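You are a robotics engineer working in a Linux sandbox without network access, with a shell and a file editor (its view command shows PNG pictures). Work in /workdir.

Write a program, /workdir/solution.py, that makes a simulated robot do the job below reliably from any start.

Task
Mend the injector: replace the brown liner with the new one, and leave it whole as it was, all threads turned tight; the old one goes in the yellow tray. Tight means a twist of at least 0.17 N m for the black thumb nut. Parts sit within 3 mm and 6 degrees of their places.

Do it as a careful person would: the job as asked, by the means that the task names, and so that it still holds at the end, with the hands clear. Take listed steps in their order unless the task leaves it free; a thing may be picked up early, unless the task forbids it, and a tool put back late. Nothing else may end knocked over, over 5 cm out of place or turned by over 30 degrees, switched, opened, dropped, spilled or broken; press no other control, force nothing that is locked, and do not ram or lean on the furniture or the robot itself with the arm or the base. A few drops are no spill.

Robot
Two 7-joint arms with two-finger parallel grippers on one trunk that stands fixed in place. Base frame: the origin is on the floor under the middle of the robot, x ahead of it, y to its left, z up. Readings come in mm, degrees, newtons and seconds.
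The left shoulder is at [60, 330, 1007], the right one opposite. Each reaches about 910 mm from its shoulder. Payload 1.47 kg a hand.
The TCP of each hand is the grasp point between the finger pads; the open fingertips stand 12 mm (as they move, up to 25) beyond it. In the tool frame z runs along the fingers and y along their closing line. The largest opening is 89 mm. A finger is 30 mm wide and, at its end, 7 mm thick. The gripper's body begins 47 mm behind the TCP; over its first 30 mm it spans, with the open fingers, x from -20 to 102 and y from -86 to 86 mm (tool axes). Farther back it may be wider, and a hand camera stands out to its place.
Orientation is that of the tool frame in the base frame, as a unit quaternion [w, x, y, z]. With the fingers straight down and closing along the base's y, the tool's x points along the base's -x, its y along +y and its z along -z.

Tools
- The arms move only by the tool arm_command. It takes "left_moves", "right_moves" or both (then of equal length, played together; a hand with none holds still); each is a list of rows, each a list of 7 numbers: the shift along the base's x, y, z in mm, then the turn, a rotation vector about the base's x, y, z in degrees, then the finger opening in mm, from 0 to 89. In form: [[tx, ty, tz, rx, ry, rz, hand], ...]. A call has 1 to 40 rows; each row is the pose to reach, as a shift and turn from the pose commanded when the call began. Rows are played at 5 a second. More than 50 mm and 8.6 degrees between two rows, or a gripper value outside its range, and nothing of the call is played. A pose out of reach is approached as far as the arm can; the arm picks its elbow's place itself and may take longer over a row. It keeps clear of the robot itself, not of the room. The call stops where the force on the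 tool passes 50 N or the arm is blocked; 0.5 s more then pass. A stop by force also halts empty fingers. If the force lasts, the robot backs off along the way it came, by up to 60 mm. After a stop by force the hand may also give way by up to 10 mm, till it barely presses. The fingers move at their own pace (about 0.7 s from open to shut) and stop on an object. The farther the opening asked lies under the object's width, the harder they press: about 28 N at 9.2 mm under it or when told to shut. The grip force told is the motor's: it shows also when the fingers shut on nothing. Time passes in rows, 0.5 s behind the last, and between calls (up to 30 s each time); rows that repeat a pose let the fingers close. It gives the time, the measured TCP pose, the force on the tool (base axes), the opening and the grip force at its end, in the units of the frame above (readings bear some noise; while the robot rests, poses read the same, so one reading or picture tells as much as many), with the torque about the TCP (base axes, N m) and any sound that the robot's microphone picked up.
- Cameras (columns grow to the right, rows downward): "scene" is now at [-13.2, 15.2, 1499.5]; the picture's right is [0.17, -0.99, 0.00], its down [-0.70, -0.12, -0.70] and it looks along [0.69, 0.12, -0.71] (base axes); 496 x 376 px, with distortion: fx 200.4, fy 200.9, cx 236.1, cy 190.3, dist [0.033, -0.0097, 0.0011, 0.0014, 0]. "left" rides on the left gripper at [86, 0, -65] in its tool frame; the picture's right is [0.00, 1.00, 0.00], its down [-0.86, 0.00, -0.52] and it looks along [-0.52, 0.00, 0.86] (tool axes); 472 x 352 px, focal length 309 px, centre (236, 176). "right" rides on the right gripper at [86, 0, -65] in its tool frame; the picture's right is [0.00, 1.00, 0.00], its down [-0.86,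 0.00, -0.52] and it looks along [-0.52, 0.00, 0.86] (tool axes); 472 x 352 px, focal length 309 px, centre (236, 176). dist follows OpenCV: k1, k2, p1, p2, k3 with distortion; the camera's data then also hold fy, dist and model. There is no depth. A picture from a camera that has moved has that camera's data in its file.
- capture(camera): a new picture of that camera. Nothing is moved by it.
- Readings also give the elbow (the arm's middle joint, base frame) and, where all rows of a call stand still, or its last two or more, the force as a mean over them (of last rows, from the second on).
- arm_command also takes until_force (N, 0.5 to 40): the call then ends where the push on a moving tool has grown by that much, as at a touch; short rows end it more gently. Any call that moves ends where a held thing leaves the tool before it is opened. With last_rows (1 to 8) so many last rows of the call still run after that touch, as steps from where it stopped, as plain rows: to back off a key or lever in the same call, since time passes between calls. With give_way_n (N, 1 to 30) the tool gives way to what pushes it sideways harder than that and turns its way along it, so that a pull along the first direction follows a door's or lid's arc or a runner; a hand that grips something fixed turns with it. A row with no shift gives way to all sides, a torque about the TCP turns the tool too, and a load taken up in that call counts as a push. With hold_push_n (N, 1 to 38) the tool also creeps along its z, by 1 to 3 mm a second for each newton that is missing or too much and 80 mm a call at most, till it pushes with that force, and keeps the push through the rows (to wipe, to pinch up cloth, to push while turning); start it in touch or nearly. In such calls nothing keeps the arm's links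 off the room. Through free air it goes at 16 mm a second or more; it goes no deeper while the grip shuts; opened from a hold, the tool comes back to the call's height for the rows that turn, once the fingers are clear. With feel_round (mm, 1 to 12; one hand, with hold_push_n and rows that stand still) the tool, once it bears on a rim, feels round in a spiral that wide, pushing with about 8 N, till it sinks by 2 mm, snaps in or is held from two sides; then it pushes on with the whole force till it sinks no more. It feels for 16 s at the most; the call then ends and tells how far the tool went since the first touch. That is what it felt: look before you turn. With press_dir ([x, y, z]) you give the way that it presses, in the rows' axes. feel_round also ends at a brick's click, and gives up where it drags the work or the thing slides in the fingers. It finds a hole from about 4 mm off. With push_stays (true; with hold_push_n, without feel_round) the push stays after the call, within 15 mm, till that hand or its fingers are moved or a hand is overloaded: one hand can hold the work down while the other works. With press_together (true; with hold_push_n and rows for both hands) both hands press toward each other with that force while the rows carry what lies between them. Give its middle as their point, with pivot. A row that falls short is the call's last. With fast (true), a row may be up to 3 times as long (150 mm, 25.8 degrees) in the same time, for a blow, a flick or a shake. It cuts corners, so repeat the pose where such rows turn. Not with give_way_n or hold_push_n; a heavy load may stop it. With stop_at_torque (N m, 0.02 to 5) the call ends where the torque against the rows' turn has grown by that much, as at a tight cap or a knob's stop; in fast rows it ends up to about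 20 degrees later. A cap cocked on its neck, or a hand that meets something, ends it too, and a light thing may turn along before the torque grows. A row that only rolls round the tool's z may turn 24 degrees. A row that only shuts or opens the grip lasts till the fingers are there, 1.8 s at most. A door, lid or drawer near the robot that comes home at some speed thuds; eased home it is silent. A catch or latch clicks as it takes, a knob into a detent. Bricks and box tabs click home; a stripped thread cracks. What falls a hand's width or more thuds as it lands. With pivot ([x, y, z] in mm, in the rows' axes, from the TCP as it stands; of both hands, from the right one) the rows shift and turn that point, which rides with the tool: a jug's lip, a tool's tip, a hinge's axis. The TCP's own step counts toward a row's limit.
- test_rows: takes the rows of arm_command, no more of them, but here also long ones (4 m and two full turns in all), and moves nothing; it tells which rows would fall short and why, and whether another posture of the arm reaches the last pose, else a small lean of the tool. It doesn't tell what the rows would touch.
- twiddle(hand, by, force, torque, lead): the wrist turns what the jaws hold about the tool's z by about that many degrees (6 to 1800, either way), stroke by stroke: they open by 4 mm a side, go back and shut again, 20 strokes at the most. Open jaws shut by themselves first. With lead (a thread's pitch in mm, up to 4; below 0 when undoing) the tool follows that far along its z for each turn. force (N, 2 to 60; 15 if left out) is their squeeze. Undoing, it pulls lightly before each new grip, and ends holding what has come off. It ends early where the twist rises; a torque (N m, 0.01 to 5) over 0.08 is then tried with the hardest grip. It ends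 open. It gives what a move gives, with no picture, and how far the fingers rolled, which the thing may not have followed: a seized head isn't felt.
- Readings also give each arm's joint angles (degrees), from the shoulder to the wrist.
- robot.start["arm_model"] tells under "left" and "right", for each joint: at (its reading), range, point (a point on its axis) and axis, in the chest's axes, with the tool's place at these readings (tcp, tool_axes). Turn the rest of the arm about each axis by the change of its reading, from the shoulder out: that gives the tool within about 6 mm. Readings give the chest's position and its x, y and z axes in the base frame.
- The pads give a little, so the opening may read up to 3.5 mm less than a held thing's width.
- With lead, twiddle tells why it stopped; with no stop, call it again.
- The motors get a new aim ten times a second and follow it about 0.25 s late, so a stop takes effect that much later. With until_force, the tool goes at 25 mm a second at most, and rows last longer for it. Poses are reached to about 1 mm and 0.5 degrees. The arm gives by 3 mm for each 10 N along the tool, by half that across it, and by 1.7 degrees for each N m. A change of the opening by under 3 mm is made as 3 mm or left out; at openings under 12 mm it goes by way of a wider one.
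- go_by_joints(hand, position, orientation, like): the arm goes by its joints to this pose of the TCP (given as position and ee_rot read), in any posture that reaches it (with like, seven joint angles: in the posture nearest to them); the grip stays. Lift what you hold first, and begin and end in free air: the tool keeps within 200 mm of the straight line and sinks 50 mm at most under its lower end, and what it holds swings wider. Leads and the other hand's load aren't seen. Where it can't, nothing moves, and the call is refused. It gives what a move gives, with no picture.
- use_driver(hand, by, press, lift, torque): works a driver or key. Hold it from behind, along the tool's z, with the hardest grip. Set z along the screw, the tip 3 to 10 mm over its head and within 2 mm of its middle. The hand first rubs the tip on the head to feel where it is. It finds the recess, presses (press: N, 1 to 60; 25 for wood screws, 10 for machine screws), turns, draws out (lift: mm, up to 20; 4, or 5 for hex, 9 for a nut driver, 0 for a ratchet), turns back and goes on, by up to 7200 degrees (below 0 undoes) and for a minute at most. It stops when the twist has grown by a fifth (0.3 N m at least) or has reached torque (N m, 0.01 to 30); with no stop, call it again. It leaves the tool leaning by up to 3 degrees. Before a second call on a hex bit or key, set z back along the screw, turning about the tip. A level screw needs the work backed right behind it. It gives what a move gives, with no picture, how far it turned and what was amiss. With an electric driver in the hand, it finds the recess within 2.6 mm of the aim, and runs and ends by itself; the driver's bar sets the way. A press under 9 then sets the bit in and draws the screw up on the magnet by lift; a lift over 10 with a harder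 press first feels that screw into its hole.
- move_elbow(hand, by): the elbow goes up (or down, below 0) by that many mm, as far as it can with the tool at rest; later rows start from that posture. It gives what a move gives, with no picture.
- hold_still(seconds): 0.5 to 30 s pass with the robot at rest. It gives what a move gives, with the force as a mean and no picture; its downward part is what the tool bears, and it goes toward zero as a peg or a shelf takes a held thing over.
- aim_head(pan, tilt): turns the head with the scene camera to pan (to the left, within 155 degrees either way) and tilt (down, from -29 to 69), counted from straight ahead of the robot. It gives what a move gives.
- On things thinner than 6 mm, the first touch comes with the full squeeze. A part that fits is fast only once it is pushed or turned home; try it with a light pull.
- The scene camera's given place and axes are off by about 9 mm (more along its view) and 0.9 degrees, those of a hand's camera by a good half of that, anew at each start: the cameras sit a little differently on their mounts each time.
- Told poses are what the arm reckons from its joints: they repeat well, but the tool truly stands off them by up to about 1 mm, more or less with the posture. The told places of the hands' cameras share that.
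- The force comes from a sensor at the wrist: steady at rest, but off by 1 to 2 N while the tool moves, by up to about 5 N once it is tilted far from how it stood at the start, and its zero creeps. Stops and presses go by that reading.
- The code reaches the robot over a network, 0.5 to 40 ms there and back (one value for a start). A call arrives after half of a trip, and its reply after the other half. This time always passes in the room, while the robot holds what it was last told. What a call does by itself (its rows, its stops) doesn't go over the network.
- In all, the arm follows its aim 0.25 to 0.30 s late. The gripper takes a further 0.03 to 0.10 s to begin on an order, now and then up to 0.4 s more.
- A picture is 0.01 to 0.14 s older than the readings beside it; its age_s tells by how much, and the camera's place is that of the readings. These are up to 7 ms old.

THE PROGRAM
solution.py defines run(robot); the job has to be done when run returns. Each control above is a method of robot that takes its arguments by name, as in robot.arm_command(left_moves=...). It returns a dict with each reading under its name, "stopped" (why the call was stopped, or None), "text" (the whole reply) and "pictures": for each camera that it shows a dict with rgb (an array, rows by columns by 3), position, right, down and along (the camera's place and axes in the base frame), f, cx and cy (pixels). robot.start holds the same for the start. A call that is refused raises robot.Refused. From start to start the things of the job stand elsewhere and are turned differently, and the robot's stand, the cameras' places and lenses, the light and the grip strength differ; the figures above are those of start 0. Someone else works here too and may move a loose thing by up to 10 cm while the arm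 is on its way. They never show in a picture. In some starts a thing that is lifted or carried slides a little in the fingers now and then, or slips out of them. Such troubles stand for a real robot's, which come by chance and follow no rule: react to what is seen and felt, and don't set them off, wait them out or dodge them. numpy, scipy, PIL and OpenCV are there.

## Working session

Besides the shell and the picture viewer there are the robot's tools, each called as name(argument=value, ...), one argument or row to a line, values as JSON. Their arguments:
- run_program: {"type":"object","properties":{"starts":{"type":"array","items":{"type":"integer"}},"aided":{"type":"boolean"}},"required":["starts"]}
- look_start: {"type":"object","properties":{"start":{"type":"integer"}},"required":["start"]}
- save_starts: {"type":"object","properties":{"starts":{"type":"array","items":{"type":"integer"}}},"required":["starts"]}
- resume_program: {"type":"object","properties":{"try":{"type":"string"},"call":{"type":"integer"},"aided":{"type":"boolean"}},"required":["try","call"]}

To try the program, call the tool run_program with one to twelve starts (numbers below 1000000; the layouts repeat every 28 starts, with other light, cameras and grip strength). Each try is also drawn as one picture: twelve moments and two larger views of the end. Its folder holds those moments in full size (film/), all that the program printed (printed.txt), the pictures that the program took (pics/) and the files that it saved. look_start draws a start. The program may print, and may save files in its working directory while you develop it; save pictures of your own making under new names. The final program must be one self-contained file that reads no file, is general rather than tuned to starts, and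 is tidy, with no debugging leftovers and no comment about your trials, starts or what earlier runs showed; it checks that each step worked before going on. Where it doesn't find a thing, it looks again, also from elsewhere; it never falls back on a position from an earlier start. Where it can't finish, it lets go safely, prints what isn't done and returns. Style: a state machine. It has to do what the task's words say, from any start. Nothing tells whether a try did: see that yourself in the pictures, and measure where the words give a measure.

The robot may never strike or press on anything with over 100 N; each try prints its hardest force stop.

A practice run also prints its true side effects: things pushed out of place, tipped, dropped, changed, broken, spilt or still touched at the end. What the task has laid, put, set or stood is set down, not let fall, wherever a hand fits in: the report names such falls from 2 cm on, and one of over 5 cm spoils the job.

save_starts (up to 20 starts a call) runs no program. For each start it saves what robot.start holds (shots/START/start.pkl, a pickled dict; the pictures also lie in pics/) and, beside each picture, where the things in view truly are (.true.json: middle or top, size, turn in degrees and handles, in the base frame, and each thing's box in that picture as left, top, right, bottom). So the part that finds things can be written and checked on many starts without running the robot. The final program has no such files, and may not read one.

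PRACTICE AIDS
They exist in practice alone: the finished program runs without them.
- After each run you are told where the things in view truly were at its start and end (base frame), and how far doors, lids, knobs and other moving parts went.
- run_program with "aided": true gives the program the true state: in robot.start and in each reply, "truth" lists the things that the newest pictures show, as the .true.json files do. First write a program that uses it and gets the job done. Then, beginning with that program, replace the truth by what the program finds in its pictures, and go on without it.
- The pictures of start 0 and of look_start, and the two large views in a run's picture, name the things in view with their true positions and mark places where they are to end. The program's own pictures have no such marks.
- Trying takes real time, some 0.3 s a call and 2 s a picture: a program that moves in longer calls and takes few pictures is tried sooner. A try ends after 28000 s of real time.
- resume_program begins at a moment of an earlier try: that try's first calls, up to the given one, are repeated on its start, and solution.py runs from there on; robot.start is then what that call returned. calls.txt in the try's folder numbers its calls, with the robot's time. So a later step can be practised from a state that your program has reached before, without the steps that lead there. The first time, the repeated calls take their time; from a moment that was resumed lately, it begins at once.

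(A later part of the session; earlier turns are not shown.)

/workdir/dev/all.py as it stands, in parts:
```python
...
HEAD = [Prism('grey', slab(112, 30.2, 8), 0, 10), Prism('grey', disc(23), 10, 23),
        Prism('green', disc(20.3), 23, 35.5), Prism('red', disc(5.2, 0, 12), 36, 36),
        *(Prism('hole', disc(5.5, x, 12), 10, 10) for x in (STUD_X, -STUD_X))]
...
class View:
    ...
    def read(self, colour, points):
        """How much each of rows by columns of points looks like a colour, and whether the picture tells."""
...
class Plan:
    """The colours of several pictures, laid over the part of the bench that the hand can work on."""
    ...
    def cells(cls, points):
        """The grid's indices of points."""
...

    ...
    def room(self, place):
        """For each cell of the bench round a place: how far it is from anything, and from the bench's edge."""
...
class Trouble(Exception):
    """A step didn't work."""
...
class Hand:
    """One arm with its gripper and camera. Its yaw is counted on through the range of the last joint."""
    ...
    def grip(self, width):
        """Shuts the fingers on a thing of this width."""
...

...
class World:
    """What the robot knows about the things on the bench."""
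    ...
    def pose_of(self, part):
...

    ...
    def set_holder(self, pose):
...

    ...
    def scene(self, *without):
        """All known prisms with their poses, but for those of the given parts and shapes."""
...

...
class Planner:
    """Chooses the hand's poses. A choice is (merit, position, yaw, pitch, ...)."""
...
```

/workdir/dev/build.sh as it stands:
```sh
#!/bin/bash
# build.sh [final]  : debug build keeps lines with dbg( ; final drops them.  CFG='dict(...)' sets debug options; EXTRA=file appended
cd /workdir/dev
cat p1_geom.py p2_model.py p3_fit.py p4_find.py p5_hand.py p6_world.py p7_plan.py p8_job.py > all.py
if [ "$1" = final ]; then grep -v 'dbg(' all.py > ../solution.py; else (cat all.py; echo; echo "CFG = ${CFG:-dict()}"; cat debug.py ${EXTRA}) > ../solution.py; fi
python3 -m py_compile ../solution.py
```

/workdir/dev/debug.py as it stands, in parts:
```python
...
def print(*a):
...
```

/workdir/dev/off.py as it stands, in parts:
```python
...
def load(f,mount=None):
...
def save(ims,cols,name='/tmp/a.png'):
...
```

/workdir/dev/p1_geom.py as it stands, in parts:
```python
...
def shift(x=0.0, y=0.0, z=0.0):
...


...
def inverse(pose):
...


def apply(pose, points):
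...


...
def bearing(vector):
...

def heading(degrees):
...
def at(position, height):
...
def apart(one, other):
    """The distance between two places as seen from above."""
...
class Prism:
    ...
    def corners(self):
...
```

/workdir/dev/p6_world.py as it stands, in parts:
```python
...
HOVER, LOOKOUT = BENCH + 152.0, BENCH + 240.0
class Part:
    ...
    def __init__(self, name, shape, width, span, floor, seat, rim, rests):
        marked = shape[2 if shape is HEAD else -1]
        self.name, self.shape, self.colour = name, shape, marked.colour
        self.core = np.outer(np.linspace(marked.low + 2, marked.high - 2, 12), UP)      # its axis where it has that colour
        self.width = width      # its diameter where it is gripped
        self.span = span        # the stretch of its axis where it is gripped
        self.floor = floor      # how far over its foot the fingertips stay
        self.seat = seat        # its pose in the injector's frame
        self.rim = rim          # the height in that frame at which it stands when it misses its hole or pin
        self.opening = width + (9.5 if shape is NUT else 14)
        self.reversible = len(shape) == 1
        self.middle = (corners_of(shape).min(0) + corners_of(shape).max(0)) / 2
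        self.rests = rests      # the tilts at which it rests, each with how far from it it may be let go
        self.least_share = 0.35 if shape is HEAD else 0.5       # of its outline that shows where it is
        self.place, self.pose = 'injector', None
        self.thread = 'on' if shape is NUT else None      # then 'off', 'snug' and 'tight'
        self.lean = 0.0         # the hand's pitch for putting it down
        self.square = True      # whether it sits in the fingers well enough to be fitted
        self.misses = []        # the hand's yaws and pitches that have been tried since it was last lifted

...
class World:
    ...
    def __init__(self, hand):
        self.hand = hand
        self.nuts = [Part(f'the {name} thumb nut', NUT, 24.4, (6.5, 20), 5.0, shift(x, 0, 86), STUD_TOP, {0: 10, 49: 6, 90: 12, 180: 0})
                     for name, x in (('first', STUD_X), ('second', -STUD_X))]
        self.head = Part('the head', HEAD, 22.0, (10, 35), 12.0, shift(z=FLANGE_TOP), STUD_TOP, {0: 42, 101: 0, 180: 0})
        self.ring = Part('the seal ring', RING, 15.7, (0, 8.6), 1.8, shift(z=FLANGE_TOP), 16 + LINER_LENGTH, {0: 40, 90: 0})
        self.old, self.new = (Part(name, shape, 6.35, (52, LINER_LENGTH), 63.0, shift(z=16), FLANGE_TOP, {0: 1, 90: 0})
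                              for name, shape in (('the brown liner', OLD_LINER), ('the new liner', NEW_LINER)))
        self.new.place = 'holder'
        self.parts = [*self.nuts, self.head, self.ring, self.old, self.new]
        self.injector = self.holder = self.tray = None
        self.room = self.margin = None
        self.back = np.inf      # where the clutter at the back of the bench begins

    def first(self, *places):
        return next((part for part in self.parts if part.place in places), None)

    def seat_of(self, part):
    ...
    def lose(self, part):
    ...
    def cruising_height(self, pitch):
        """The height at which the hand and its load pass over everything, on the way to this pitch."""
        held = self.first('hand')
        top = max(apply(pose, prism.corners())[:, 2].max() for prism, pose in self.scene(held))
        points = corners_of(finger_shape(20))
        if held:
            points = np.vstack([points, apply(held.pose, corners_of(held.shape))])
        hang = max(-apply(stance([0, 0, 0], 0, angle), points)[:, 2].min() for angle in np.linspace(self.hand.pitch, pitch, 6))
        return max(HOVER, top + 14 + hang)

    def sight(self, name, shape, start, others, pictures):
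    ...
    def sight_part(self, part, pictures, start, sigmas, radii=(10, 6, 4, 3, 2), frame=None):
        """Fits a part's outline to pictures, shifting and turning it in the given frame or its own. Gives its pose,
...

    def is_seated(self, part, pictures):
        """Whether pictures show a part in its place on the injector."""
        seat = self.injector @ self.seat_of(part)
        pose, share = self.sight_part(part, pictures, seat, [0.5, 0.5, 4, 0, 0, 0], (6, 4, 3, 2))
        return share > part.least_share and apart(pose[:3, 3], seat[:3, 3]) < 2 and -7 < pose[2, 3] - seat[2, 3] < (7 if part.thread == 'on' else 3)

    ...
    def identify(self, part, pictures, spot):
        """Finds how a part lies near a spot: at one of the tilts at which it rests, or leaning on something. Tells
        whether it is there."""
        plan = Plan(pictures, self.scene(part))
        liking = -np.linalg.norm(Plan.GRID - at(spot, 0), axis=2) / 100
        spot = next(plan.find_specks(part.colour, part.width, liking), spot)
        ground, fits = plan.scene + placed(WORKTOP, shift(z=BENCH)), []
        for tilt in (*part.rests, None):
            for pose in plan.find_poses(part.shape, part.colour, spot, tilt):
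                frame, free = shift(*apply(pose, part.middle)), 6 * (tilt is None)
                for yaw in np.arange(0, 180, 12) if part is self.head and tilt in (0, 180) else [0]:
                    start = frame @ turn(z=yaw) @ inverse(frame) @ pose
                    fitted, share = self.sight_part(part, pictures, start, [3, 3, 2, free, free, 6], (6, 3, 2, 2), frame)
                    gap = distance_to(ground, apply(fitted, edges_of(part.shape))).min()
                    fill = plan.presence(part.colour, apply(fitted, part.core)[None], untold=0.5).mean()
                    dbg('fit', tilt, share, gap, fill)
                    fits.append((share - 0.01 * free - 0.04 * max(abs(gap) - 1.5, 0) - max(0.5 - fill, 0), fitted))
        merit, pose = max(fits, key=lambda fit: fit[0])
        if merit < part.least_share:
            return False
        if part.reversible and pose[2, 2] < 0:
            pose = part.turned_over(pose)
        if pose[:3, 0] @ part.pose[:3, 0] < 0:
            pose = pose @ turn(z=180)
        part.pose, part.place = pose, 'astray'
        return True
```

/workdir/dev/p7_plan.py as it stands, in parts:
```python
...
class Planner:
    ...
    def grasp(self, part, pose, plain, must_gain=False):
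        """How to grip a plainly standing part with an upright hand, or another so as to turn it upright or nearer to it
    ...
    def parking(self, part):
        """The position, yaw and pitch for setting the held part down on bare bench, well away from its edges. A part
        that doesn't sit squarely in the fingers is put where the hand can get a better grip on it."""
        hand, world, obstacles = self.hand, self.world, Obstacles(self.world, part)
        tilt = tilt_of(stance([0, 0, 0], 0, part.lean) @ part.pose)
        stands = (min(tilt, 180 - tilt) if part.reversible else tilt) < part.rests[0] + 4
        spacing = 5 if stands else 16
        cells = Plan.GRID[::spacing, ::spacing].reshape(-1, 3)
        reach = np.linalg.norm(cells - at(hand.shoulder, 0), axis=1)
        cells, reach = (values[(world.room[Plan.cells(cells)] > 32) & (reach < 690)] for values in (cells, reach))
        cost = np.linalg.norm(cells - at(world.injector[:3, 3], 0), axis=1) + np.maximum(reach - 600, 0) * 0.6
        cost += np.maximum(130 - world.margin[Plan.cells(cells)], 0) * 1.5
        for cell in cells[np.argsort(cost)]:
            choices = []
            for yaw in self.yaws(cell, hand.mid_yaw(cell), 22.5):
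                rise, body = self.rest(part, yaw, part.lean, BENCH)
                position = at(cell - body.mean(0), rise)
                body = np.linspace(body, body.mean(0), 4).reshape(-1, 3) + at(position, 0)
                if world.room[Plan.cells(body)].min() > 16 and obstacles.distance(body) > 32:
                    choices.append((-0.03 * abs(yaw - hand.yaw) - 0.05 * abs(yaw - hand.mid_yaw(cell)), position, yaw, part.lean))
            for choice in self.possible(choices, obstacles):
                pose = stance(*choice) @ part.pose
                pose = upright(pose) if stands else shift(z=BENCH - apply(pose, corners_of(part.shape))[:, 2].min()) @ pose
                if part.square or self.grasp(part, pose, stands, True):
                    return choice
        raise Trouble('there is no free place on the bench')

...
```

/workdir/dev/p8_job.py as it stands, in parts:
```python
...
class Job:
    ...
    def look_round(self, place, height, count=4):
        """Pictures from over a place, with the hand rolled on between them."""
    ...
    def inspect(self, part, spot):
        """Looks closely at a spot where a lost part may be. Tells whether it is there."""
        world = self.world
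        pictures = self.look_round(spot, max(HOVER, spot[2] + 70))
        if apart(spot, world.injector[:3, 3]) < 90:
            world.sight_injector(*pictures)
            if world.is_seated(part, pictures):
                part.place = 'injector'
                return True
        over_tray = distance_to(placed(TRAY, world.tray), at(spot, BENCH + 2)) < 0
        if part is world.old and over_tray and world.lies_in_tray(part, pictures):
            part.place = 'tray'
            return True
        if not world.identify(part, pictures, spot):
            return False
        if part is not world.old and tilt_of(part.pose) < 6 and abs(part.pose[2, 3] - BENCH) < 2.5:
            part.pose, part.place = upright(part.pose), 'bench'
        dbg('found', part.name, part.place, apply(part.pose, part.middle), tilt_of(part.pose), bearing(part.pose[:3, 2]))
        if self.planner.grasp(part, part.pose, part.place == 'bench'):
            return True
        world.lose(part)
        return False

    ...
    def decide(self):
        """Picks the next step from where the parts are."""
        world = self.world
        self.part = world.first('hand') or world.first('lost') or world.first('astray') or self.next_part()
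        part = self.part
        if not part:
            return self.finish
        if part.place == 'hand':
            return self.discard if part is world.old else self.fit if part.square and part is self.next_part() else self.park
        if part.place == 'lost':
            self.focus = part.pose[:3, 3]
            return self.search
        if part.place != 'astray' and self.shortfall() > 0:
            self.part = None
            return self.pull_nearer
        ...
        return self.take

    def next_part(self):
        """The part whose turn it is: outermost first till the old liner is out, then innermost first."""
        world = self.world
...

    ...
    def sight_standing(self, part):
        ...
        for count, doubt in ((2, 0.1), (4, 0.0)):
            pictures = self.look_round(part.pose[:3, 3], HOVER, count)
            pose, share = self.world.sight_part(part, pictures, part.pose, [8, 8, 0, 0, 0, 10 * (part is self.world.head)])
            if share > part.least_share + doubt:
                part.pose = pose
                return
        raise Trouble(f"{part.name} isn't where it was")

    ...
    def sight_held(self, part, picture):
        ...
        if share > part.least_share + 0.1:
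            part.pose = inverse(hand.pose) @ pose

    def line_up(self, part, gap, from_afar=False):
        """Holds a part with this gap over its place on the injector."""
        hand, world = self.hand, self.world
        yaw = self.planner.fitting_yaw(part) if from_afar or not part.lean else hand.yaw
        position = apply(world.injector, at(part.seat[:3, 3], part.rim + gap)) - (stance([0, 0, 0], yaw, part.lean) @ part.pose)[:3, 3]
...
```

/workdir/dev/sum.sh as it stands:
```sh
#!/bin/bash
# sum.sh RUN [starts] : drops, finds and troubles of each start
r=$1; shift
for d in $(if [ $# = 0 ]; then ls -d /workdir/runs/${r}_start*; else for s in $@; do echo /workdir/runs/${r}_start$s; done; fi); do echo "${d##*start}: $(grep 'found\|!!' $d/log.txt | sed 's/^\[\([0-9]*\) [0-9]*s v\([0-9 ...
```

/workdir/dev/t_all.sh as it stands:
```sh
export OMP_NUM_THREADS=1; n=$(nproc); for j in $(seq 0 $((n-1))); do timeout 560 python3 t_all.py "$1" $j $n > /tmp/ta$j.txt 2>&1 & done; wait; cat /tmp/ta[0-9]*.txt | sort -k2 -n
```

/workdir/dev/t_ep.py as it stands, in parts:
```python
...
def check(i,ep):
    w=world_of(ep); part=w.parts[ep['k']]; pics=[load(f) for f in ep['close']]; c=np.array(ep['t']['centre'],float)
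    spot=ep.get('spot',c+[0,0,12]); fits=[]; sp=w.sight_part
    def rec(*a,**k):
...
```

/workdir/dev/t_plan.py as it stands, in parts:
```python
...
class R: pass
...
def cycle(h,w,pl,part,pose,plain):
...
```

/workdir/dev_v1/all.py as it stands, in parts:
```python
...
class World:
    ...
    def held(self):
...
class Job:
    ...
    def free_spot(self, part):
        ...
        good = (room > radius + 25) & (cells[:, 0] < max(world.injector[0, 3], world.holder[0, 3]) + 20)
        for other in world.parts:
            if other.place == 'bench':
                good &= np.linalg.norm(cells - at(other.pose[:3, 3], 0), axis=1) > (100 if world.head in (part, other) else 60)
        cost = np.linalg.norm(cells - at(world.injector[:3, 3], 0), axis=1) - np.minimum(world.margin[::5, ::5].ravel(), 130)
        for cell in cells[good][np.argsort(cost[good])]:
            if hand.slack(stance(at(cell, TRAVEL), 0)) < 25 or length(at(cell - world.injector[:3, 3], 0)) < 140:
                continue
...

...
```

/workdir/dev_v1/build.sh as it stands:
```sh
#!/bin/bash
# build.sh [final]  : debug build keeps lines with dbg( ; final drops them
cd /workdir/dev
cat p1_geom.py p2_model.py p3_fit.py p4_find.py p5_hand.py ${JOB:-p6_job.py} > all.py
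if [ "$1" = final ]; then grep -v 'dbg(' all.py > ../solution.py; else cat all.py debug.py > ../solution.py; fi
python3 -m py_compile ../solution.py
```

```bash
cd /workdir/dev; cp -r /workdir/dev /workdir/dev_v2; python3 - <<'E'
import re
def sub(f,a,b):
    s=open(f).read(); assert s.count(a)==1,(f,a,s.count(a)); open(f,'w').write(s.replace(a,b))
sub('p6_world.py',"{0: 42, 101: 0, 180: 0}","{0: 42, 90: 0, 101: 0, 180: 0}")
sub('p6_world.py',"""        self.least_share = 0.35 if shape is HEAD else 0.5       # of its outline that shows where it is
""","""        self.least_share = 0.35 if shape is HEAD else 0.5       # of its outline that shows where it is
        self.least_fill = 0.2 if shape is HEAD else 0.5         # of its core that shows its colour
""")
sub('p6_world.py',"max(0.5 - fill, 0)","max(part.least_fill - fill, 0)")
sub('p6_world.py',"""        return max(HOVER, top + 14 + hang)
""","""        return max(HOVER, top + hang + (40 if held is self.head and not held.square else 14))
""")
sub('p6_world.py',"""    def is_seated(self""","""    def stands_there(self, part, pictures, doubt=0.0):
        \"\"\"Whether pictures show a standing part about where it stood. If so, its place is corrected.\"\"\"
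        pose, share = self.sight_part(part, pictures, part.pose, [8, 8, 0, 0, 0, 10 * (part is self.head)])
        if share > part.least_share + doubt:
            part.pose = pose
        return share > part.least_share + doubt

    def is_seated(self""")
sub('p8_job.py',"""            pictures = self.look_round(part.pose[:3, 3], HOVER, count)
            pose, share = self.world.sight_part(part, pictures, part.pose, [8, 8, 0, 0, 0, 10 * (part is self.world.head)])
            if share > part.least_share + doubt:
                part.pose = pose
                return
""","""            if self.world.stands_there(part, self.look_round(part.pose[:3, 3], HOVER, count), doubt):
                return
""")
sub('p8_job.py',"""        if not world.identify(part, pictures, spot):
            return False
""","""        for other in world.parts:
            if other.place == 'bench' and apart(other.pose[:3, 3], spot) < 90 and not world.stands_there(other, pictures):
                world.lose(other)
        if not world.identify(part, pictures, spot):
            return False
""")
sub('p8_job.py',"""        if self.planner.grasp(part, part.pose, part.place == 'bench'):
            return True
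""","""        if world.first('lost', 'astray', but=part) or self.planner.grasp(part, part.pose, part.place == 'bench'):
            return True
""")
sub('p6_world.py',"""    def first(self, *places):
        return next((part for part in self.parts if part.place in places), None)
""","""    def first(self, *places, but=None):
        return next((part for part in self.parts if part.place in places and part is not but), None)
""")
sub('p8_job.py',"world.first('lost') or world.first('astray') or self.next_part()","world.first('lost') or self.next_astray() or self.next_part()")
sub('p8_job.py',"""    def next_part(self):
""","""    def next_astray(self):
        \"\"\"A part that has fallen; of several, one that the others leave room to grip.\"\"\"
        astray = [part for part in self.world.parts if part.place == 'astray']
        return next((part for part in astray if part is astray[-1] or self.planner.grasp(part, part.pose, False)), None)

    def next_part(self):
""")
sub('p8_job.py',"""            part.pose = inverse(hand.pose) @ pose

    def line_up""","""            part.pose = inverse(hand.pose) @ pose
        elif part is world.head:
            part.square = False
            raise Trouble(f'{part.name} sits askew in the fingers')

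    def line_up""")
sub('p7_plan.py',"""        for cell in cells[np.argsort(cost)]:
""","""        for other in world.parts:
            if other.place == 'bench':
                gaps = np.linalg.norm(cells - at(other.pose[:3, 3], 0), axis=1)
                cost += 0.5 * np.maximum(200 - gaps, 0) if world.head in (part, other) else 0.15 * gaps
        for cell in cells[np.argsort(cost)]:
""")
sub('p7_plan.py',"""setting the held part down on bare bench, well away from its edges. A part
        that doesn't sit squarely in the fingers is put where the hand can get a better grip on it.\"\"\"""","""setting the held part down on bare bench, well away from its edges, the small
        parts together and the head apart from them. A part that doesn't sit squarely in the fingers is put where the
        hand can get a better grip on it.\"\"\"""")
E
cat t_drop.py t_head.py | head -120
```

```text
exec(open('/workdir/dev/off.py').read())
import os
NAMES=['black thumb nut','black thumb nut','injector head','graphite seal ring','brown liner','new liner']
class FakeHand: pose=np.eye(4); pitch=0.0
def episodes(pattern):
    for run in sorted(glob.glob(pattern)):
        groups=[]
        for f in sorted(glob.glob(run+'/v*.pkl')):
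            d=pickle.load(open(f,'rb'))
            if not d['tag']: continue
            kind,k=d['tag']
            if kind=='high' and (not groups or len(groups[-1]['high'])==4): groups.append(dict(run=run,k=k,high=[],close=[],oblique=[],known=d['known']))
            groups[-1][kind].append(f)
        yield from groups
def world_of(ep):
    w=World(FakeHand()); kn=ep['known']
    w.injector,w.tray,w.holder=kn['injector'],kn['tray'],kn['holder']
    for p,(place,pose,thread) in zip(w.parts,kn['parts']): p.place,p.pose,p.thread=place,pose,thread
    return w
def truths(ep,kinds=('close','oblique')):
    out={}
    for kind in kinds:
        for f in ep[kind]:
            for t in load(f).truth:
                if t['name']==NAMES[ep['k']]: out[tuple(t['centre'])]=t
    return list(out.values())
if __name__=='__main__':
    eps=[]
    for ep in list(episodes('/workdir/runs/015_start*'))+list(episodes('/workdir/runs/016_start*')):
        if not ep['close']: continue
        spot=np.mean([load(f).tool[:3,3] for f in ep['close']],0)
        ts=truths(ep)
        if not ts: continue
        t=min(ts,key=lambda t:apart(t['centre'],spot)); ep['t']=t; ep['all']=ts
        w=world_of(ep); ep['local']=apply(inverse(w.injector),t['centre'])
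        if ep['k']==2 and abs(ep['local'][2]-94)<3: continue
        print(len(eps),ep['run'][-11:],ep['k'],t['centre'],'local',ep['local'].round(),'tilt',t['tilt'],'yaw',t['yaw'],'off',round(apart(t['centre'],spot)))
        eps.append(ep)
    pickle.dump(eps,open('/workdir/tmp/eps.pkl','wb'))
exec(open("/workdir/dev/t_why.py").read().rsplit("if __name__",1)[0])
for s in map(int,sys.argv[1:]):
    h,w,pl=setup(s); rng=np.random.default_rng(s)
    if s in(14,20,24): w.injector=shift(*(-30*heading(bearing(w.injector[:3,3]-h.shoulder))))@w.injector
    print('start',s,'back',w.back,'inj',w.injector[:3,3])
    for part in w.parts[:3]:
        out,pose=cycle(h,w,pl,part,w.pose_of(part),True); part.place,part.pose='bench',pose
    part=w.head; spot=part.pose[:3,3].copy(); print('parked',spot); n=0
    while n<10:
        pose=turn(z=rng.uniform(0,360))@turn(y=101)@turn(z=90); c=apply(pose,corners_of(part.shape))
        mid=w.injector[:3,3]+(spot-w.injector[:3,3])*rng.uniform(0.5,1.1)
        pose=shift(*(mid+rng.normal(size=3)*[35,35,0]-at(c.mean(0),c[:,2].min())))@pose
        pts=apply(pose,edges_of(part.shape)); part.place,part.pose='astray',pose
        if distance_to(w.scene(part),pts).min()<1 or w.room[Plan.cells(pts)].min()<1: continue
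        n+=1; t0=time.time(); d=distance_to(w.scene(part),pts).min()
        out,_=cycle(h,w,pl,part,pose,False); part.place,part.pose='astray',pose
        print('  ',out,'%.0fs'%(time.time()-t0),'r%.0f d%.0f'%(apart(pose[:3,3],h.shoulder),d),why(h,w,pl,part,pose) if out==' NOGRASP' else '',flush=True)
```

```bash
cd /workdir/dev; ./build.sh final; cat t_plan.py | head -60; cat off.py | head -30
```

```text
exec(open('/workdir/dev/off.py').read())
dbg=lambda *a:None
class R: pass
def setup(s,run='017'):
    r=R(); r.start=pickle.load(open(f'/workdir/shots/{s}/start.pkl','rb')); r.test_rows=lambda **k: {'text':'every row is in reach'}
    h=Hand(r,'left'); w=World(h)
    ck=pickle.load(open(sorted(glob.glob(f'/workdir/runs/{run}_start{s}/ck*.pkl'))[0],'rb'))
    vars(w).update(ck['world']); w.set_holder(w.holder); h.reply=ck['reply']
    return h,w,Planner(h,w)
def settle(part,pose):
    t=tilt_of(pose)
    if part.reversible and t>90: pose=part.turned_over(pose); t=180-t
    rest=min(part.rests,key=lambda r:abs(r-t)-part.rests[r])
    ax=np.cross(UP,pose[:3,2]); ax=ax/max(length(ax),1e-9); m=apply(pose,part.middle)
    pose=shift(*m)@turn(*(ax*(rest-t)))@shift(*-m)@pose
    return shift(z=BENCH-apply(pose,corners_of(part.shape))[:,2].min())@pose,rest
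def cycle(h,w,pl,part,pose,plain):
    out=''
    for k in range(6):
        g=pl.grasp(part,pose,plain)
        if not g: return out+' NOGRASP',None
        pos,yaw,pitch,lean,stands=g
        if part.reversible and (stance(pos,yaw,lean)@inverse(stance(pos,yaw,pitch))@pose)[2,2]<0: pose=part.turned_over(pose)
        part.place,part.pose,part.lean='hand',inverse(stance(pos,yaw,pitch))@pose,lean; part.square=stands and (part is w.new or plain and not pitch)
        out+=' %.0f>%.0f'%(pitch,lean)
        try:
            if part is w.old: return out+(' ok' if pl.discarding(part) else ' NOTRAY'),None
            if part is w.new and stands: pl.fitting_yaw(part); return out+' ok',None
            c=pl.parking(part)
        except Trouble as e: return out+' NOPLACE',None
        pose,rest=settle(part,stance(*c)@part.pose); part.place,part.pose='astray',pose
        if rest==0: return out+' ok',pose
    return out+' LOOP',None
if __name__=='__main__':
  for s in map(int,sys.argv[1:]):
    h,w,pl=setup(s); rng=np.random.default_rng(s); t0=time.time()
    if s in(14,20,24): w.injector=shift(*(-30*heading(bearing(w.injector[:3,3]-h.shoulder))))@w.injector
    print('start',s,end=': ')
    for part in w.parts:
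        if part is w.new: w.old.place='tray'
        keep=part.place,part.pose
        out,pose=cycle(h,w,pl,part,w.pose_of(part),True); print(out,end=';')
        part.place,part.pose=('bench',pose) if pose is not None else keep
    print(' %.0fs'%(time.time()-t0))
    for part,tilts in((w.head,(101,0)),(w.nuts[0],(90,180,49)),(w.ring,(90,)),(w.new,(90,)),(w.old,(90,))):
      keep=part.place,part.pose
      for tilt in tilts:
        res=[]; t0=time.time()
        while len(res)<4:
            pose=turn(z=rng.uniform(0,360))@turn(y=tilt)@turn(z=90); c=apply(pose,corners_of(part.shape))
            pose=shift(*(w.injector[:3,3]+rng.normal(size=3)*[70,110,0]-at(c.mean(0),c[:,2].min())))@pose
            pts=apply(pose,edges_of(part.shape)); part.place,part.pose='astray' if tilt else 'bench',pose
            if distance_to(w.scene(part),pts).min()<1 or w.room[Plan.cells(pts)].min()<1: continue
            out,_=cycle(h,w,pl,part,pose,not tilt)
            if 'ok' not in out: out+='(r%.0f d%.0f)'%(apart(pose[:3,3],h.shoulder),distance_to(w.scene(part),pts).min())
            res.append(out)
        print('  ',part.name[4:9],tilt,' |'.join(res),'%.0fs'%(time.time()-t0),flush=True)
      part.place,part.pose=keep
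def dbg(*a): print(*a)
import pickle,glob,sys,time
for f in('p1_geom','p2_model','p3_fit','p4_find','p5_hand','p6_world','p7_plan','p8_job'): exec(open(f'/workdir/dev/{f}.py').read())
np.set_printoptions(precision=2,suppress=True,linewidth=170)
def load(f,mount=None):
    d=pickle.load(open(f,'rb')); p=Picture(d['data']); p.tool=d['tool']; p.mount=d['mount'] if mount is None else mount
    p.pose=p.tool@p.mount; p.fingers=placed(finger_shape(d['width'],1.5),p.tool); p.truth=[t for t in d['truth'] or [] if 'centre' in t]; p.width=d['width']; return p
def true(p,name):
    return [t for t in p.truth or [] if t['name']==name]
def draw(p,scene,sc=3,crop=None):
    im=cv2.resize(p.rgb.astype('u1'),None,fx=sc,fy=sc,interpolation=cv2.INTER_CUBIC)
    for pr,pose in scene:
        eye=apply(inverse(pose),p.pose[:3,3]); pts,_=pr.silhouette(eye,1.5)
        top=np.vstack([np.linspace(a,b,max(2,int(length(a-b)/2))) for a,b in zip(pr.outline,np.roll(pr.outline,1,0))])
        pts=np.vstack([pts,np.c_[top,np.full(len(top),pr.high)]])
        for u,v in (p.project(apply(pose,pts))+0.5)*sc-0.5: cv2.circle(im,(int(round(u)),int(round(v))),1 if sc>4 else 0,(255,0,255),-1)
    if crop: im=im[crop[1]*sc:crop[3]*sc,crop[0]*sc:crop[2]*sc]
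    return im
def save(ims,cols,name='/tmp/a.png'):
    while len(ims)%cols: ims.append(ims[0]*0)
    cv2.imwrite(name,np.vstack([np.hstack(ims[i:i+cols]) for i in range(0,len(ims),cols)])[...,::-1])
WHOLE=BODY+moved(HEAD,0,76)+moved(NUT,45,86)+moved(NUT,-45,86)
```

```bash
cd /workdir/dev; cat > t_park.py <<'E'
exec(open('/workdir/dev/t_plan.py').read().rsplit("if __name__",1)[0])
ims=[]
for d in sorted(glob.glob('/workdir/runs/017_start*')+glob.glob('/workdir/runs/020_start*')):
    run,s=d.split('/')[-1].split('_start'); s=int(s)
    r=R(); r.start=pickle.load(open(f'/workdir/shots/{s%28}/start.pkl','rb')); r.test_rows=lambda **k: {'text':'every row is in reach'}
    h=Hand(r,'left'); w=World(h)
    ck=pickle.load(open(sorted(glob.glob(d+'/ck*.pkl'))[0],'rb'))
    vars(w).update(ck['world']); w.set_holder(w.holder); h.reply=ck['reply']; pl=Planner(h,w)
    if s%28 in(14,20,24): w.injector=shift(*(-30*heading(bearing(w.injector[:3,3]-h.shoulder))))@w.injector
    out=''
    for part in w.parts[:4]:
        o,pose=cycle(h,w,pl,part,w.pose_of(part),True); part.place,part.pose='bench',pose
        p=pose[:3,3]; out+=' %s d%.0f m%.0f r%.0f'%(part.name[4:8],apart(p,w.injector[:3,3]),w.margin[Plan.cells(p)],apart(p,h.shoulder))
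    print(s,out)
    im=np.dstack([(w.room>0)*200]*3).astype('u1')
    for prism,pose in w.scene():
        c=np.array(Plan.cells(apply(pose,prism.corners()))).T[:,::-1]
        cv2.fillConvexPoly(im,cv2.convexHull(c.astype(np.int32)),dict(teal=(0,120,120),black=(255,0,0),green=(0,200,0),yellow=(220,200,0),white=(255,255,255)).get(prism.colour,(90,90,160)))
    ims.append(np.ascontiguousarray(im[::-1,::-1][40:,:480]))
save([cv2.resize(i,None,fx=0.7,fy=0.7) for i in ims],4)
E
python3 t_park.py
```

```text
0  firs d131 m130 r592 seco d122 m130 r623 head d231 m130 r609 seal d136 m190 r683
11  firs d109 m122 r531 seco d134 m122 r582 head d120 m200 r680 seal d113 m82 r495
14  firs d127 m132 r637 seco d186 m132 r617 head d346 m130 r591 seal d159 m182 r677
2  firs d113 m150 r575 seco d126 m150 r564 head d148 m202 r663 seal d170 m130 r540
20  firs d120 m140 r570 seco d107 m120 r624 head d235 m130 r541 seal d110 m90 r573
24  firs d130 m160 r598 seco d129 m200 r655 head d116 m80 r596 seal d183 m140 r565
5  firs d126 m200 r598 seco d135 m139 r531 head d139 m70 r615 seal d136 m220 r659
9  firs d116 m192 r614 seco d106 m212 r648 head d152 m132 r543 seal d119 m152 r645
29  firs d110 m214 r611 seco d121 m132 r490 head d134 m102 r510 seal d104 m199 r635
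31  firs d134 m130 r553 seco d110 m200 r645 head d241 m120 r530 seal d136 m190 r618
32  firs d124 m130 r510 seco d119 m122 r594 head d304 m152 r592 seal d104 m92 r535
34  firs d105 m232 r555 seco d123 m232 r604 head d141 m132 r444 seal d121 m242 r617
35  firs d111 m212 r614 seco d115 m120 r600 head d132 m80 r462 seal d123 m172 r664
36  firs d106 m220 r586 seco d120 m218 r624 head d135 m140 r568 seal d125 m120 r480
38  firs d108 m122 r555 seco d122 m132 r483 head d122 m240 r620 seal d121 m92 r500
40  firs d105 m242 r631 seco d128 m142 r596 head d148 m238 r623 seal d122 m222 r641
41  firs d106 m152 r514 seco d119 m122 r513 head d134 m232 r684 seal d153 m130 r476
43  firs d119 m132 r483 seco d123 m232 r563 head d135 m176 r690 seal d147 m152 r484
46  firs d121 m130 r640 seco d133 m70 r580 head d142 m100 r667 seal d173 m100 r611
47  firs d120 m162 r547 seco d136 m222 r604 head d115 m208 r689 seal d170 m142 r514
```

View /tmp/a.png

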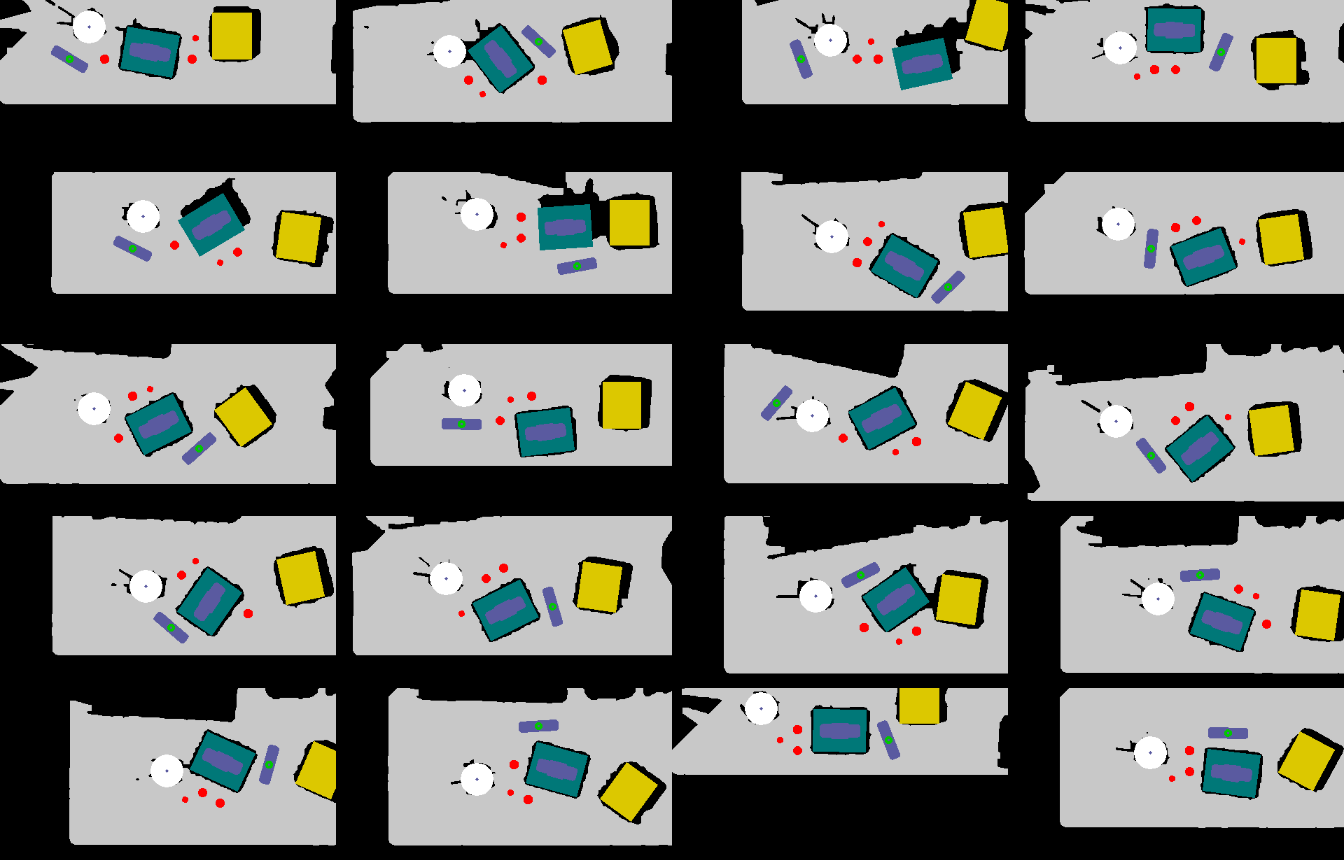

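```bash
cd /workdir/dev; python3 - <<'E'
def sub(f,a,b):
    s=open(f).read(); assert s.count(a)==1,(f,a,s.count(a)); open(f,'w').write(s.replace(a,b))
sub('p7_plan.py',"""        for other in world.parts:
            if other.place == 'bench':
                gaps = np.linalg.norm(cells - at(other.pose[:3, 3], 0), axis=1)
                cost += 0.5 * np.maximum(200 - gaps, 0) if world.head in (part, other) else 0.15 * gaps
""","""        if part is not world.head:
            cramped = np.maximum(52 - world.room[Plan.cells(cells)], 0)
            kept = world.head.pose[:3, 3] if world.head.place == 'bench' else cells[np.argmin(cost + 20 * cramped)]
            cost += 0.7 * np.maximum(160 - np.linalg.norm(cells - at(kept, 0), axis=1), 0)
""")
sub('p7_plan.py',"""well away from its edges, the small
        parts together and the head apart from them. A part""","""well away from its edges. The best
        place is kept for the head. A part""")
sub('p7_plan.py',"""A part that doesn't sit squarely in the fingers is put where the
        hand can get a better grip on it.""","""A part that doesn't sit squarely in the fingers is put where the hand can get a
        better grip on it.""")
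E
python3 t_park.py
```

```text
0  firs d122 m130 r623 seco d136 m190 r683 head d182 m120 r589 seal d102 m50 r514
11  firs d134 m122 r582 seco d113 m212 r661 head d115 m92 r503 seal d149 m172 r640
14  firs d127 m132 r637 seco d186 m132 r617 head d166 m62 r561 seal d155 m190 r690
2  firs d128 m200 r687 seco d142 m150 r561 head d124 m142 r568 seal d147 m172 r628
20  firs d107 m120 r624 seco d133 m150 r677 head d129 m110 r544 seal d131 m162 r684
24  firs d115 m90 r616 seco d112 m80 r574 head d145 m140 r576 seal d135 m180 r674
5  firs d105 m220 r688 seco d124 m210 r611 head d175 m118 r500 seal d120 m224 r684
9  firs d122 m132 r633 seco d131 m192 r675 head d131 m192 r610 seal d115 m210 r667
29  firs d122 m232 r626 seco d121 m132 r490 head d115 m196 r632 seal d136 m162 r573
31  firs d105 m200 r652 seco d120 m210 r684 head d140 m150 r573 seal d127 m160 r674
32  firs d119 m122 r594 seco d108 m92 r541 head d133 m100 r484 seal d122 m212 r679
34  firs d123 m222 r609 seco d122 m102 r514 head d116 m242 r577 seal d141 m132 r444
35  firs d115 m120 r600 seco d141 m170 r658 head d127 m172 r661 seal d129 m220 r683
36  firs d121 m190 r600 seco d135 m130 r560 head d121 m216 r622 seal d125 m120 r480
38  firs d108 m122 r555 seco d113 m230 r636 head d140 m142 r481 seal d127 m252 r585
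40  firs d108 m252 r631 seco d133 m132 r459 head d138 m132 r595 seal d139 m252 r585
41  firs d124 m172 r619 seco d135 m222 r676 head d115 m132 r506 seal d171 m122 r594
43  firs d109 m122 r488 seco d116 m102 r502 head d129 m227 r614 seal d127 m142 r485
46  firs d122 m100 r659 seco d121 m130 r640 head d170 m70 r581 seal d181 m100 r684
47  firs d105 m220 r689 seco d129 m112 r624 head d134 m192 r573 seal d125 m204 r674
```

View /tmp/a.png

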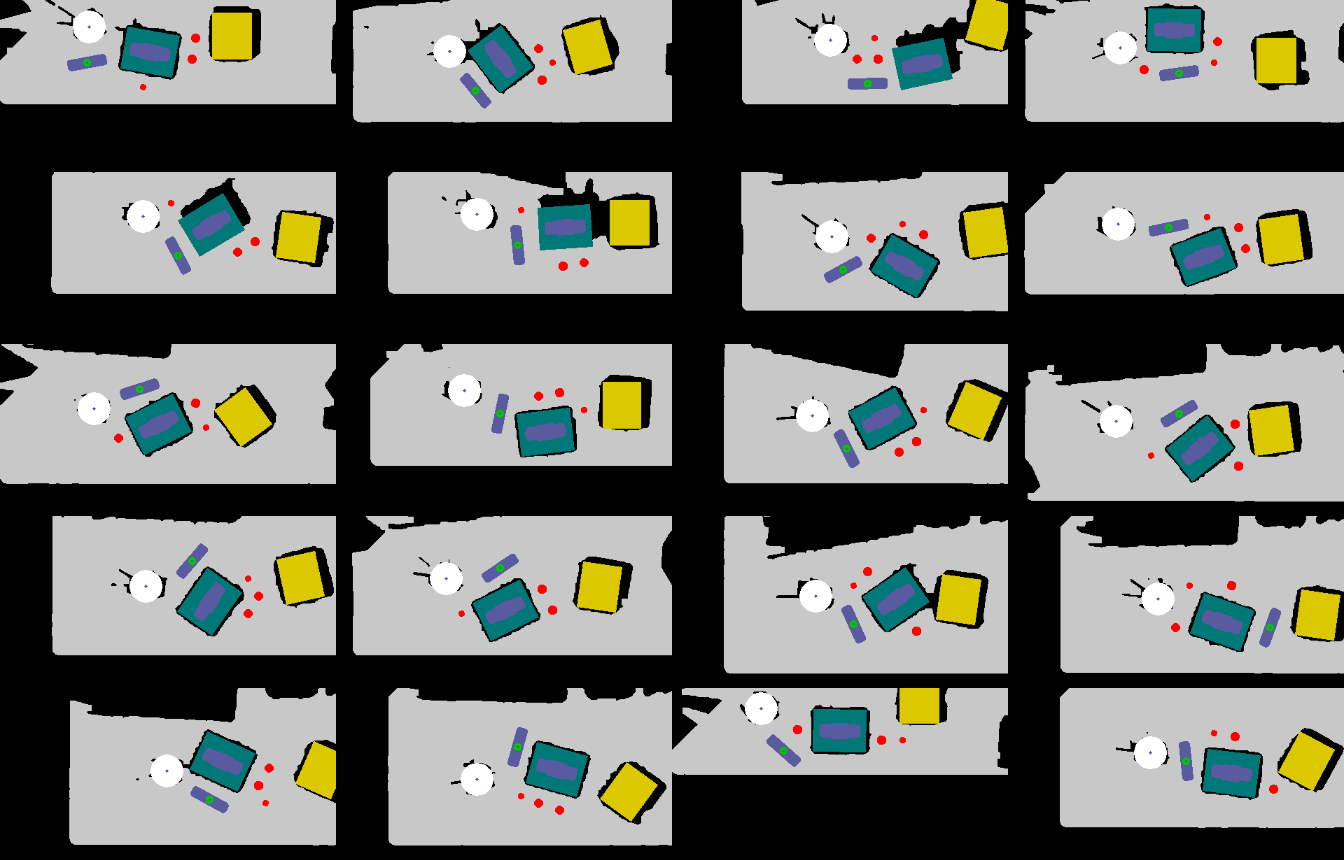

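```bash
cd /workdir/dev; sed -i 's/np.maximum(reach - 600, 0) \* 0.6/np.maximum(reach - 600, 0) * 0.9/; s/cost += 0.7 \* np.maximum(160 - /cost += 0.5 * np.maximum(150 - /' p7_plan.py; python3 t_park.py; python3 t_all.py make '023_start*' '022_start*' '018_start*' '020_start*' '017_start*'
```

```text
0  firs d122 m130 r623 seco d130 m140 r602 head d194 m110 r581 seal d136 m190 r683
11  firs d134 m122 r582 seco d113 m212 r661 head d115 m92 r503 seal d149 m172 r640
14  firs d127 m132 r637 seco d186 m132 r617 head d166 m62 r561 seal d159 m182 r677
2  firs d131 m150 r563 seco d130 m152 r591 head d174 m142 r604 seal d103 m160 r583
20  firs d107 m120 r624 seco d110 m90 r573 head d129 m110 r544 seal d137 m140 r669
24  firs d112 m80 r585 seco d131 m130 r572 head d167 m170 r597 seal d120 m80 r555
5  firs d126 m200 r598 seco d105 m220 r688 head d175 m118 r500 seal d136 m220 r659
9  firs d122 m132 r633 seco d142 m132 r544 head d124 m202 r624 seal d125 m182 r666
29  firs d121 m132 r490 seco d122 m232 r626 head d115 m196 r632 seal d136 m162 r573
31  firs d105 m200 r652 seco d130 m200 r633 head d153 m130 r549 seal d121 m110 r638
32  firs d119 m122 r594 seco d108 m92 r541 head d133 m100 r484 seal d129 m192 r668
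34  firs d123 m222 r609 seco d141 m132 r444 head d116 m242 r577 seal d118 m112 r522
35  firs d111 m212 r614 seco d150 m100 r473 head d115 m120 r600 seal d123 m172 r664
36  firs d121 m190 r600 seco d135 m130 r560 head d123 m215 r620 seal d125 m120 r480
38  firs d108 m122 r555 seco d117 m250 r610 head d140 m142 r481 seal d156 m112 r587
40  firs d133 m132 r459 seco d108 m252 r631 head d138 m132 r595 seal d139 m252 r585
41  firs d129 m152 r597 seco d106 m152 r514 head d141 m102 r486 seal d120 m202 r648
43  firs d109 m122 r488 seco d141 m132 r472 head d129 m227 r614 seal d116 m102 r497
46  firs d122 m100 r659 seco d121 m130 r640 head d170 m70 r581 seal d147 m40 r604
47  firs d132 m212 r595 seco d129 m112 r624 head d182 m132 r502 seal d109 m216 r672Traceback (most recent call last):
  File "/workdir/dev/t_all.py", line 6, in <module>
    for pat in sys.argv[2:]: eps+=inspections(pat,range(6))
                                  ~~~~~~~~~~~^^^^^^^^^^^^^^
  File "<string>", line 12, in inspections
FileNotFoundError: [Errno 2] No such file or directory: '/workdir/runs/018_start7/v080.pkl'
```

```bash
cd /workdir/dev; bash t_all.sh "k==2 and t>2" | cut -c1-150
```

```text
   45 016_start7 head z 763.0 tilt 100 -> t101 e1.7 | (t101 e2 0.57) (t101 e2 0.57) (t90 e3 0.31) 22s
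   115 020_start47 head z 775.0 tilt 100 -> t101 e1.3 | (t101 e1 0.74) (t100 e1 0.74) (t90 e4 0.41) 21s
   135 022_start70 head z 779.0 tilt 12 -> t12 e1.3 | (t12 e1 0.54) (t0 e4 0.24) (t0 e4 0.22) 20s
   150 023_start63 head z 773.0 tilt 26 -> t26 e1.5 | (t26 e2 0.63) (t180 e10 0.29) (t180 e9 0.29) 20s
   154 023_start65 head z 775.0 tilt 13 -> t14 e1.0 | (t14 e1 0.50) (t0 e3 0.21) (t0 e3 0.20) 21s
   159 023_start84 head z 849.0 tilt 52 -> t52 e0.6 | (t52 e1 0.82) (t90 e4 0.23) (t0 e10 0.21) 19s
   172 023_start92 head z 765.0 tilt 90 -> t90 e0.6 | (t90 e1 0.46) (t101 e2 0.24) (t109 e10 0.17) 18s
XX 153 023_start63 head z 765.0 tilt 90 -> None | (t90 e1 0.48) (t90 e1 0.48) (t180 e8 0.24) 18s
XX 161 023_start84 head z 763.0 tilt 100 -> None | (t122 e19 0.26) (t0 e12 0.16) (t139 e13 0.15) 21s
XX 164 023_start87 head z 778.0 tilt 10 -> None | (t10 e1 0.41) (t0 e3 0.20) (t0 e3 0.20) 21s
XX 175 023_start94 head z 769.0 tilt 128 -> None | (t122 e3 0.26) (t101 e2 0.17) (t90 e4 0.15) 19s
XX 178 023_start97 head z 839.0 tilt 10 -> t180 e30.8 | (t180 e31 0.50) (t180 e32 0.43) (t180 e31 0.39) 18s
```

```bash
cd /workdir/dev; python3 - <<'E'
s=open('t_ep.py').read()
s=s.replace("    spot=ep.get('spot',c+[0,0,12]); fits=[]","""    spot=ep.get('spot',c+[0,0,12]); lost=0
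    for o in w.parts:
        if o.place=='bench' and apart(o.pose[:3,3],spot)<90 and not w.stands_there(o,pics): w.lose(o); lost+=1
    fits=[]""").replace("'%.0fs'%(time.time()-t0),flush","'lost',lost,'%.0fs'%(time.time()-t0),flush")
open('t_ep.py','w').write(s)
E
bash t_all.sh "i in (153,161,164,175,178,135)" | cut -c1-150; python3 - <<'E'
import pickle
eps=pickle.load(open('/workdir/tmp/eps2.pkl','rb'))
for i in (153,161,164,175,178): print(i,eps[i]['close'][0],eps[i]['spot'],eps[i]['t']['centre'])
E
cat t_see.py; ./sum.sh 023
```

```text
   135 022_start70 head z 779.0 tilt 12 -> t12 e1.3 | (t12 e1 0.51) (t0 e4 0.23) (t0 e4 0.22) lost 1 14s
   153 023_start63 head z 765.0 tilt 90 -> t90 e0.9 | (t90 e1 0.52) (t94 e2 0.37) (t101 e1 0.24) lost 1 11s
   161 023_start84 head z 763.0 tilt 100 -> t101 e0.8 | (t101 e1 0.60) (t90 e2 0.28) (t127 e18 0.27) lost 1 12s
XX 164 023_start87 head z 778.0 tilt 10 -> None | (t17 e3 0.24) (t0 e3 0.20) (t0 e3 0.20) lost 1 17s
XX 175 023_start94 head z 769.0 tilt 128 -> None | (t121 e4 0.27) (t101 e2 0.17) (t90 e4 0.15) lost 0 16s
XX 178 023_start97 head z 839.0 tilt 10 -> t180 e30.8 | (t180 e31 0.50) (t180 e32 0.43) (t180 e31 0.39) lost 0 17s
153 /workdir/runs/023_start63/v109.pkl [480. -42. 766.] [479.0, -28.0, 765.0]
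161 /workdir/runs/023_start84/v059.pkl [674. 372. 766.] [663.0, 383.0, 763.0]
164 /workdir/runs/023_start87/v041.pkl [642. 152. 792.] [642.0, 149.0, 778.0]
175 /workdir/runs/023_start94/v071.pkl [478.  62. 766.] [488.0, 52.0, 769.0]
178 /workdir/runs/023_start97/v074.pkl [602.  82. 829.] [599.0, 39.0, 839.0]
exec(open('/workdir/dev/off.py').read())
# t_see.py run:v[:name] ... crops round the true part in four pictures ending at v
ims=[]
for a in sys.argv[1:]:
    run,v,*n=a.split(':'); v=int(v); name=n[0] if n else 'injector head'
    ps=[load(f'/workdir/runs/{run}/v{k:03d}.pkl') for k in range(v-3,v+1)]
    ts=[t for p in ps for t in true(p,name)]; t=ts[-1]; print(run,v,t['centre'],'yaw',t['yaw'],'tilt',t['tilt'])
    for p in ps:
        c=np.clip(p.project(np.array(t['centre'],float)),0,[471,351]); x,y=int(c[0]),int(c[1])
        ims.append(cv2.resize(np.pad(p.rgb.astype('u1'),((120,120),(120,120),(0,0)))[y:y+240,x:x+240],None,fx=1.2,fy=1.2,interpolation=cv2.INTER_CUBIC))
save(ims,4)
61: 110v13 park: slip|129v21 head bench [655 -24 768 ] 0 0|232v36 fit: slip|251v44 head bench [654 -26 768 ] 0 0|264v46 fit: slip|283v54 head bench [614 -26 768 ] 0 0|308v61 fit: slip|
63: 107v13 park: slip|126v21 head bench [628 -41 768 ] 0 0|197v30 fit: new liner isn't seen in its place|256v48 take: fingers shut to 12 mm instead of 22|276v56 head bench [684 -54 768 ] 0 0|317v66 head bench [600 -69 768 ] 0 0|331v68 fit: slip|350v76 head astray [609 -41 772] 25 -31|385v84 head bench [630 -49 768 ] 0 0|405v90 fit: slip|424v98 head bench [628 -46 768 ] 0 0|445v104 fit: slip|523v140 search: head isn't where hand can get at it|526v140 Not done: first thumb nut is not in its place; second thumb nu|
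65: 113v13 park: slip|132v21 head astray [653 142 775] 13 19|168v29 head bench [710 100 768 ] 0 0|275v45 fit: slip|
70: 121v16 park: slip|140v24 head bench [602 127 768 ] 0 0|243v39 fit: slip|262v47 head bench [676 53 768 ] 0 0|278v49 fit: slip|
84: 115v13 park: slip|134v21 head bench [657 348 768 ] 0 0|236v36 fit: slip|255v44 head astray [668 287 849] 52 -132|290v52 head bench [640 469 768 ] 0 0|304v54 fit: slip|389v94 search: head isn't where hand can get at it|392v94 Not done: first thumb nut is not in its place; second thumb nut|
86: 114v13 park: slip|133v21 head bench [614 114 768 ] 0 0|235v37 fit: slip|
87: 112v13 park: slip|131v21 head bench [682 181 768 ] 0 0|233v36 fit: slip|294v64 head astray [641 148 777] 10 109|330v72 head bench [699 150 768 ] 0 0|347v75 fit: slip|
90: 114v13 park: slip|134v21 head bench [496 275 768 ] 0 0|229v36 take: fingers shut to 11 mm instead of 22|249v44 head bench [445 287 768 ] 0 0|265v46 fit: slip|284v54 head bench [463 248 768 ] 0 0|297v56 fit: slip|316v64 head bench [463 247 768 ] 0 0|330v66 fit: slip|
92: 106v13 park: slip|125v21 head bench [629 206 768 ] 0 0|224v36 fit: slip|243v44 head bench [639 211 768 ] 0 0|257v46 fit: slip|361v94 search: head isn't where hand can get at it|363v94 Not done: first thumb nut is not in its place; second thumb nut|
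94: 115v13 park: slip|134v21 head bench [475 141 768 ] 0 0|242v40 fit: slip|261v48 head bench [488 126 768 ] 0 0|282v54 fit: slip|383v102 search: head isn't where hand can get at it|386v102 Not done: first thumb nut is not in its place; second thumb nu|
97: 112v13 park: slip|131v21 head astray [543 25 780] 0 -105|167v29 head bench [469 -0 768 ] 0 0|288v45 fit: a pose is out of reach|308v49 fit: slip|367v77 head astray [595 69 840] 180 165|375v81 head astray [586 83 827] 180 81|433v109 search: head isn't where hand can get at it|436v109 Not done: first thumb nut is not in its place; second thumb nu|
99: 112v13 park: slip|131v21 head bench [723 143 768 ] 0 0|260v44 head bench [660 200 768 ] 0 0|276v47 fit: slip|
```

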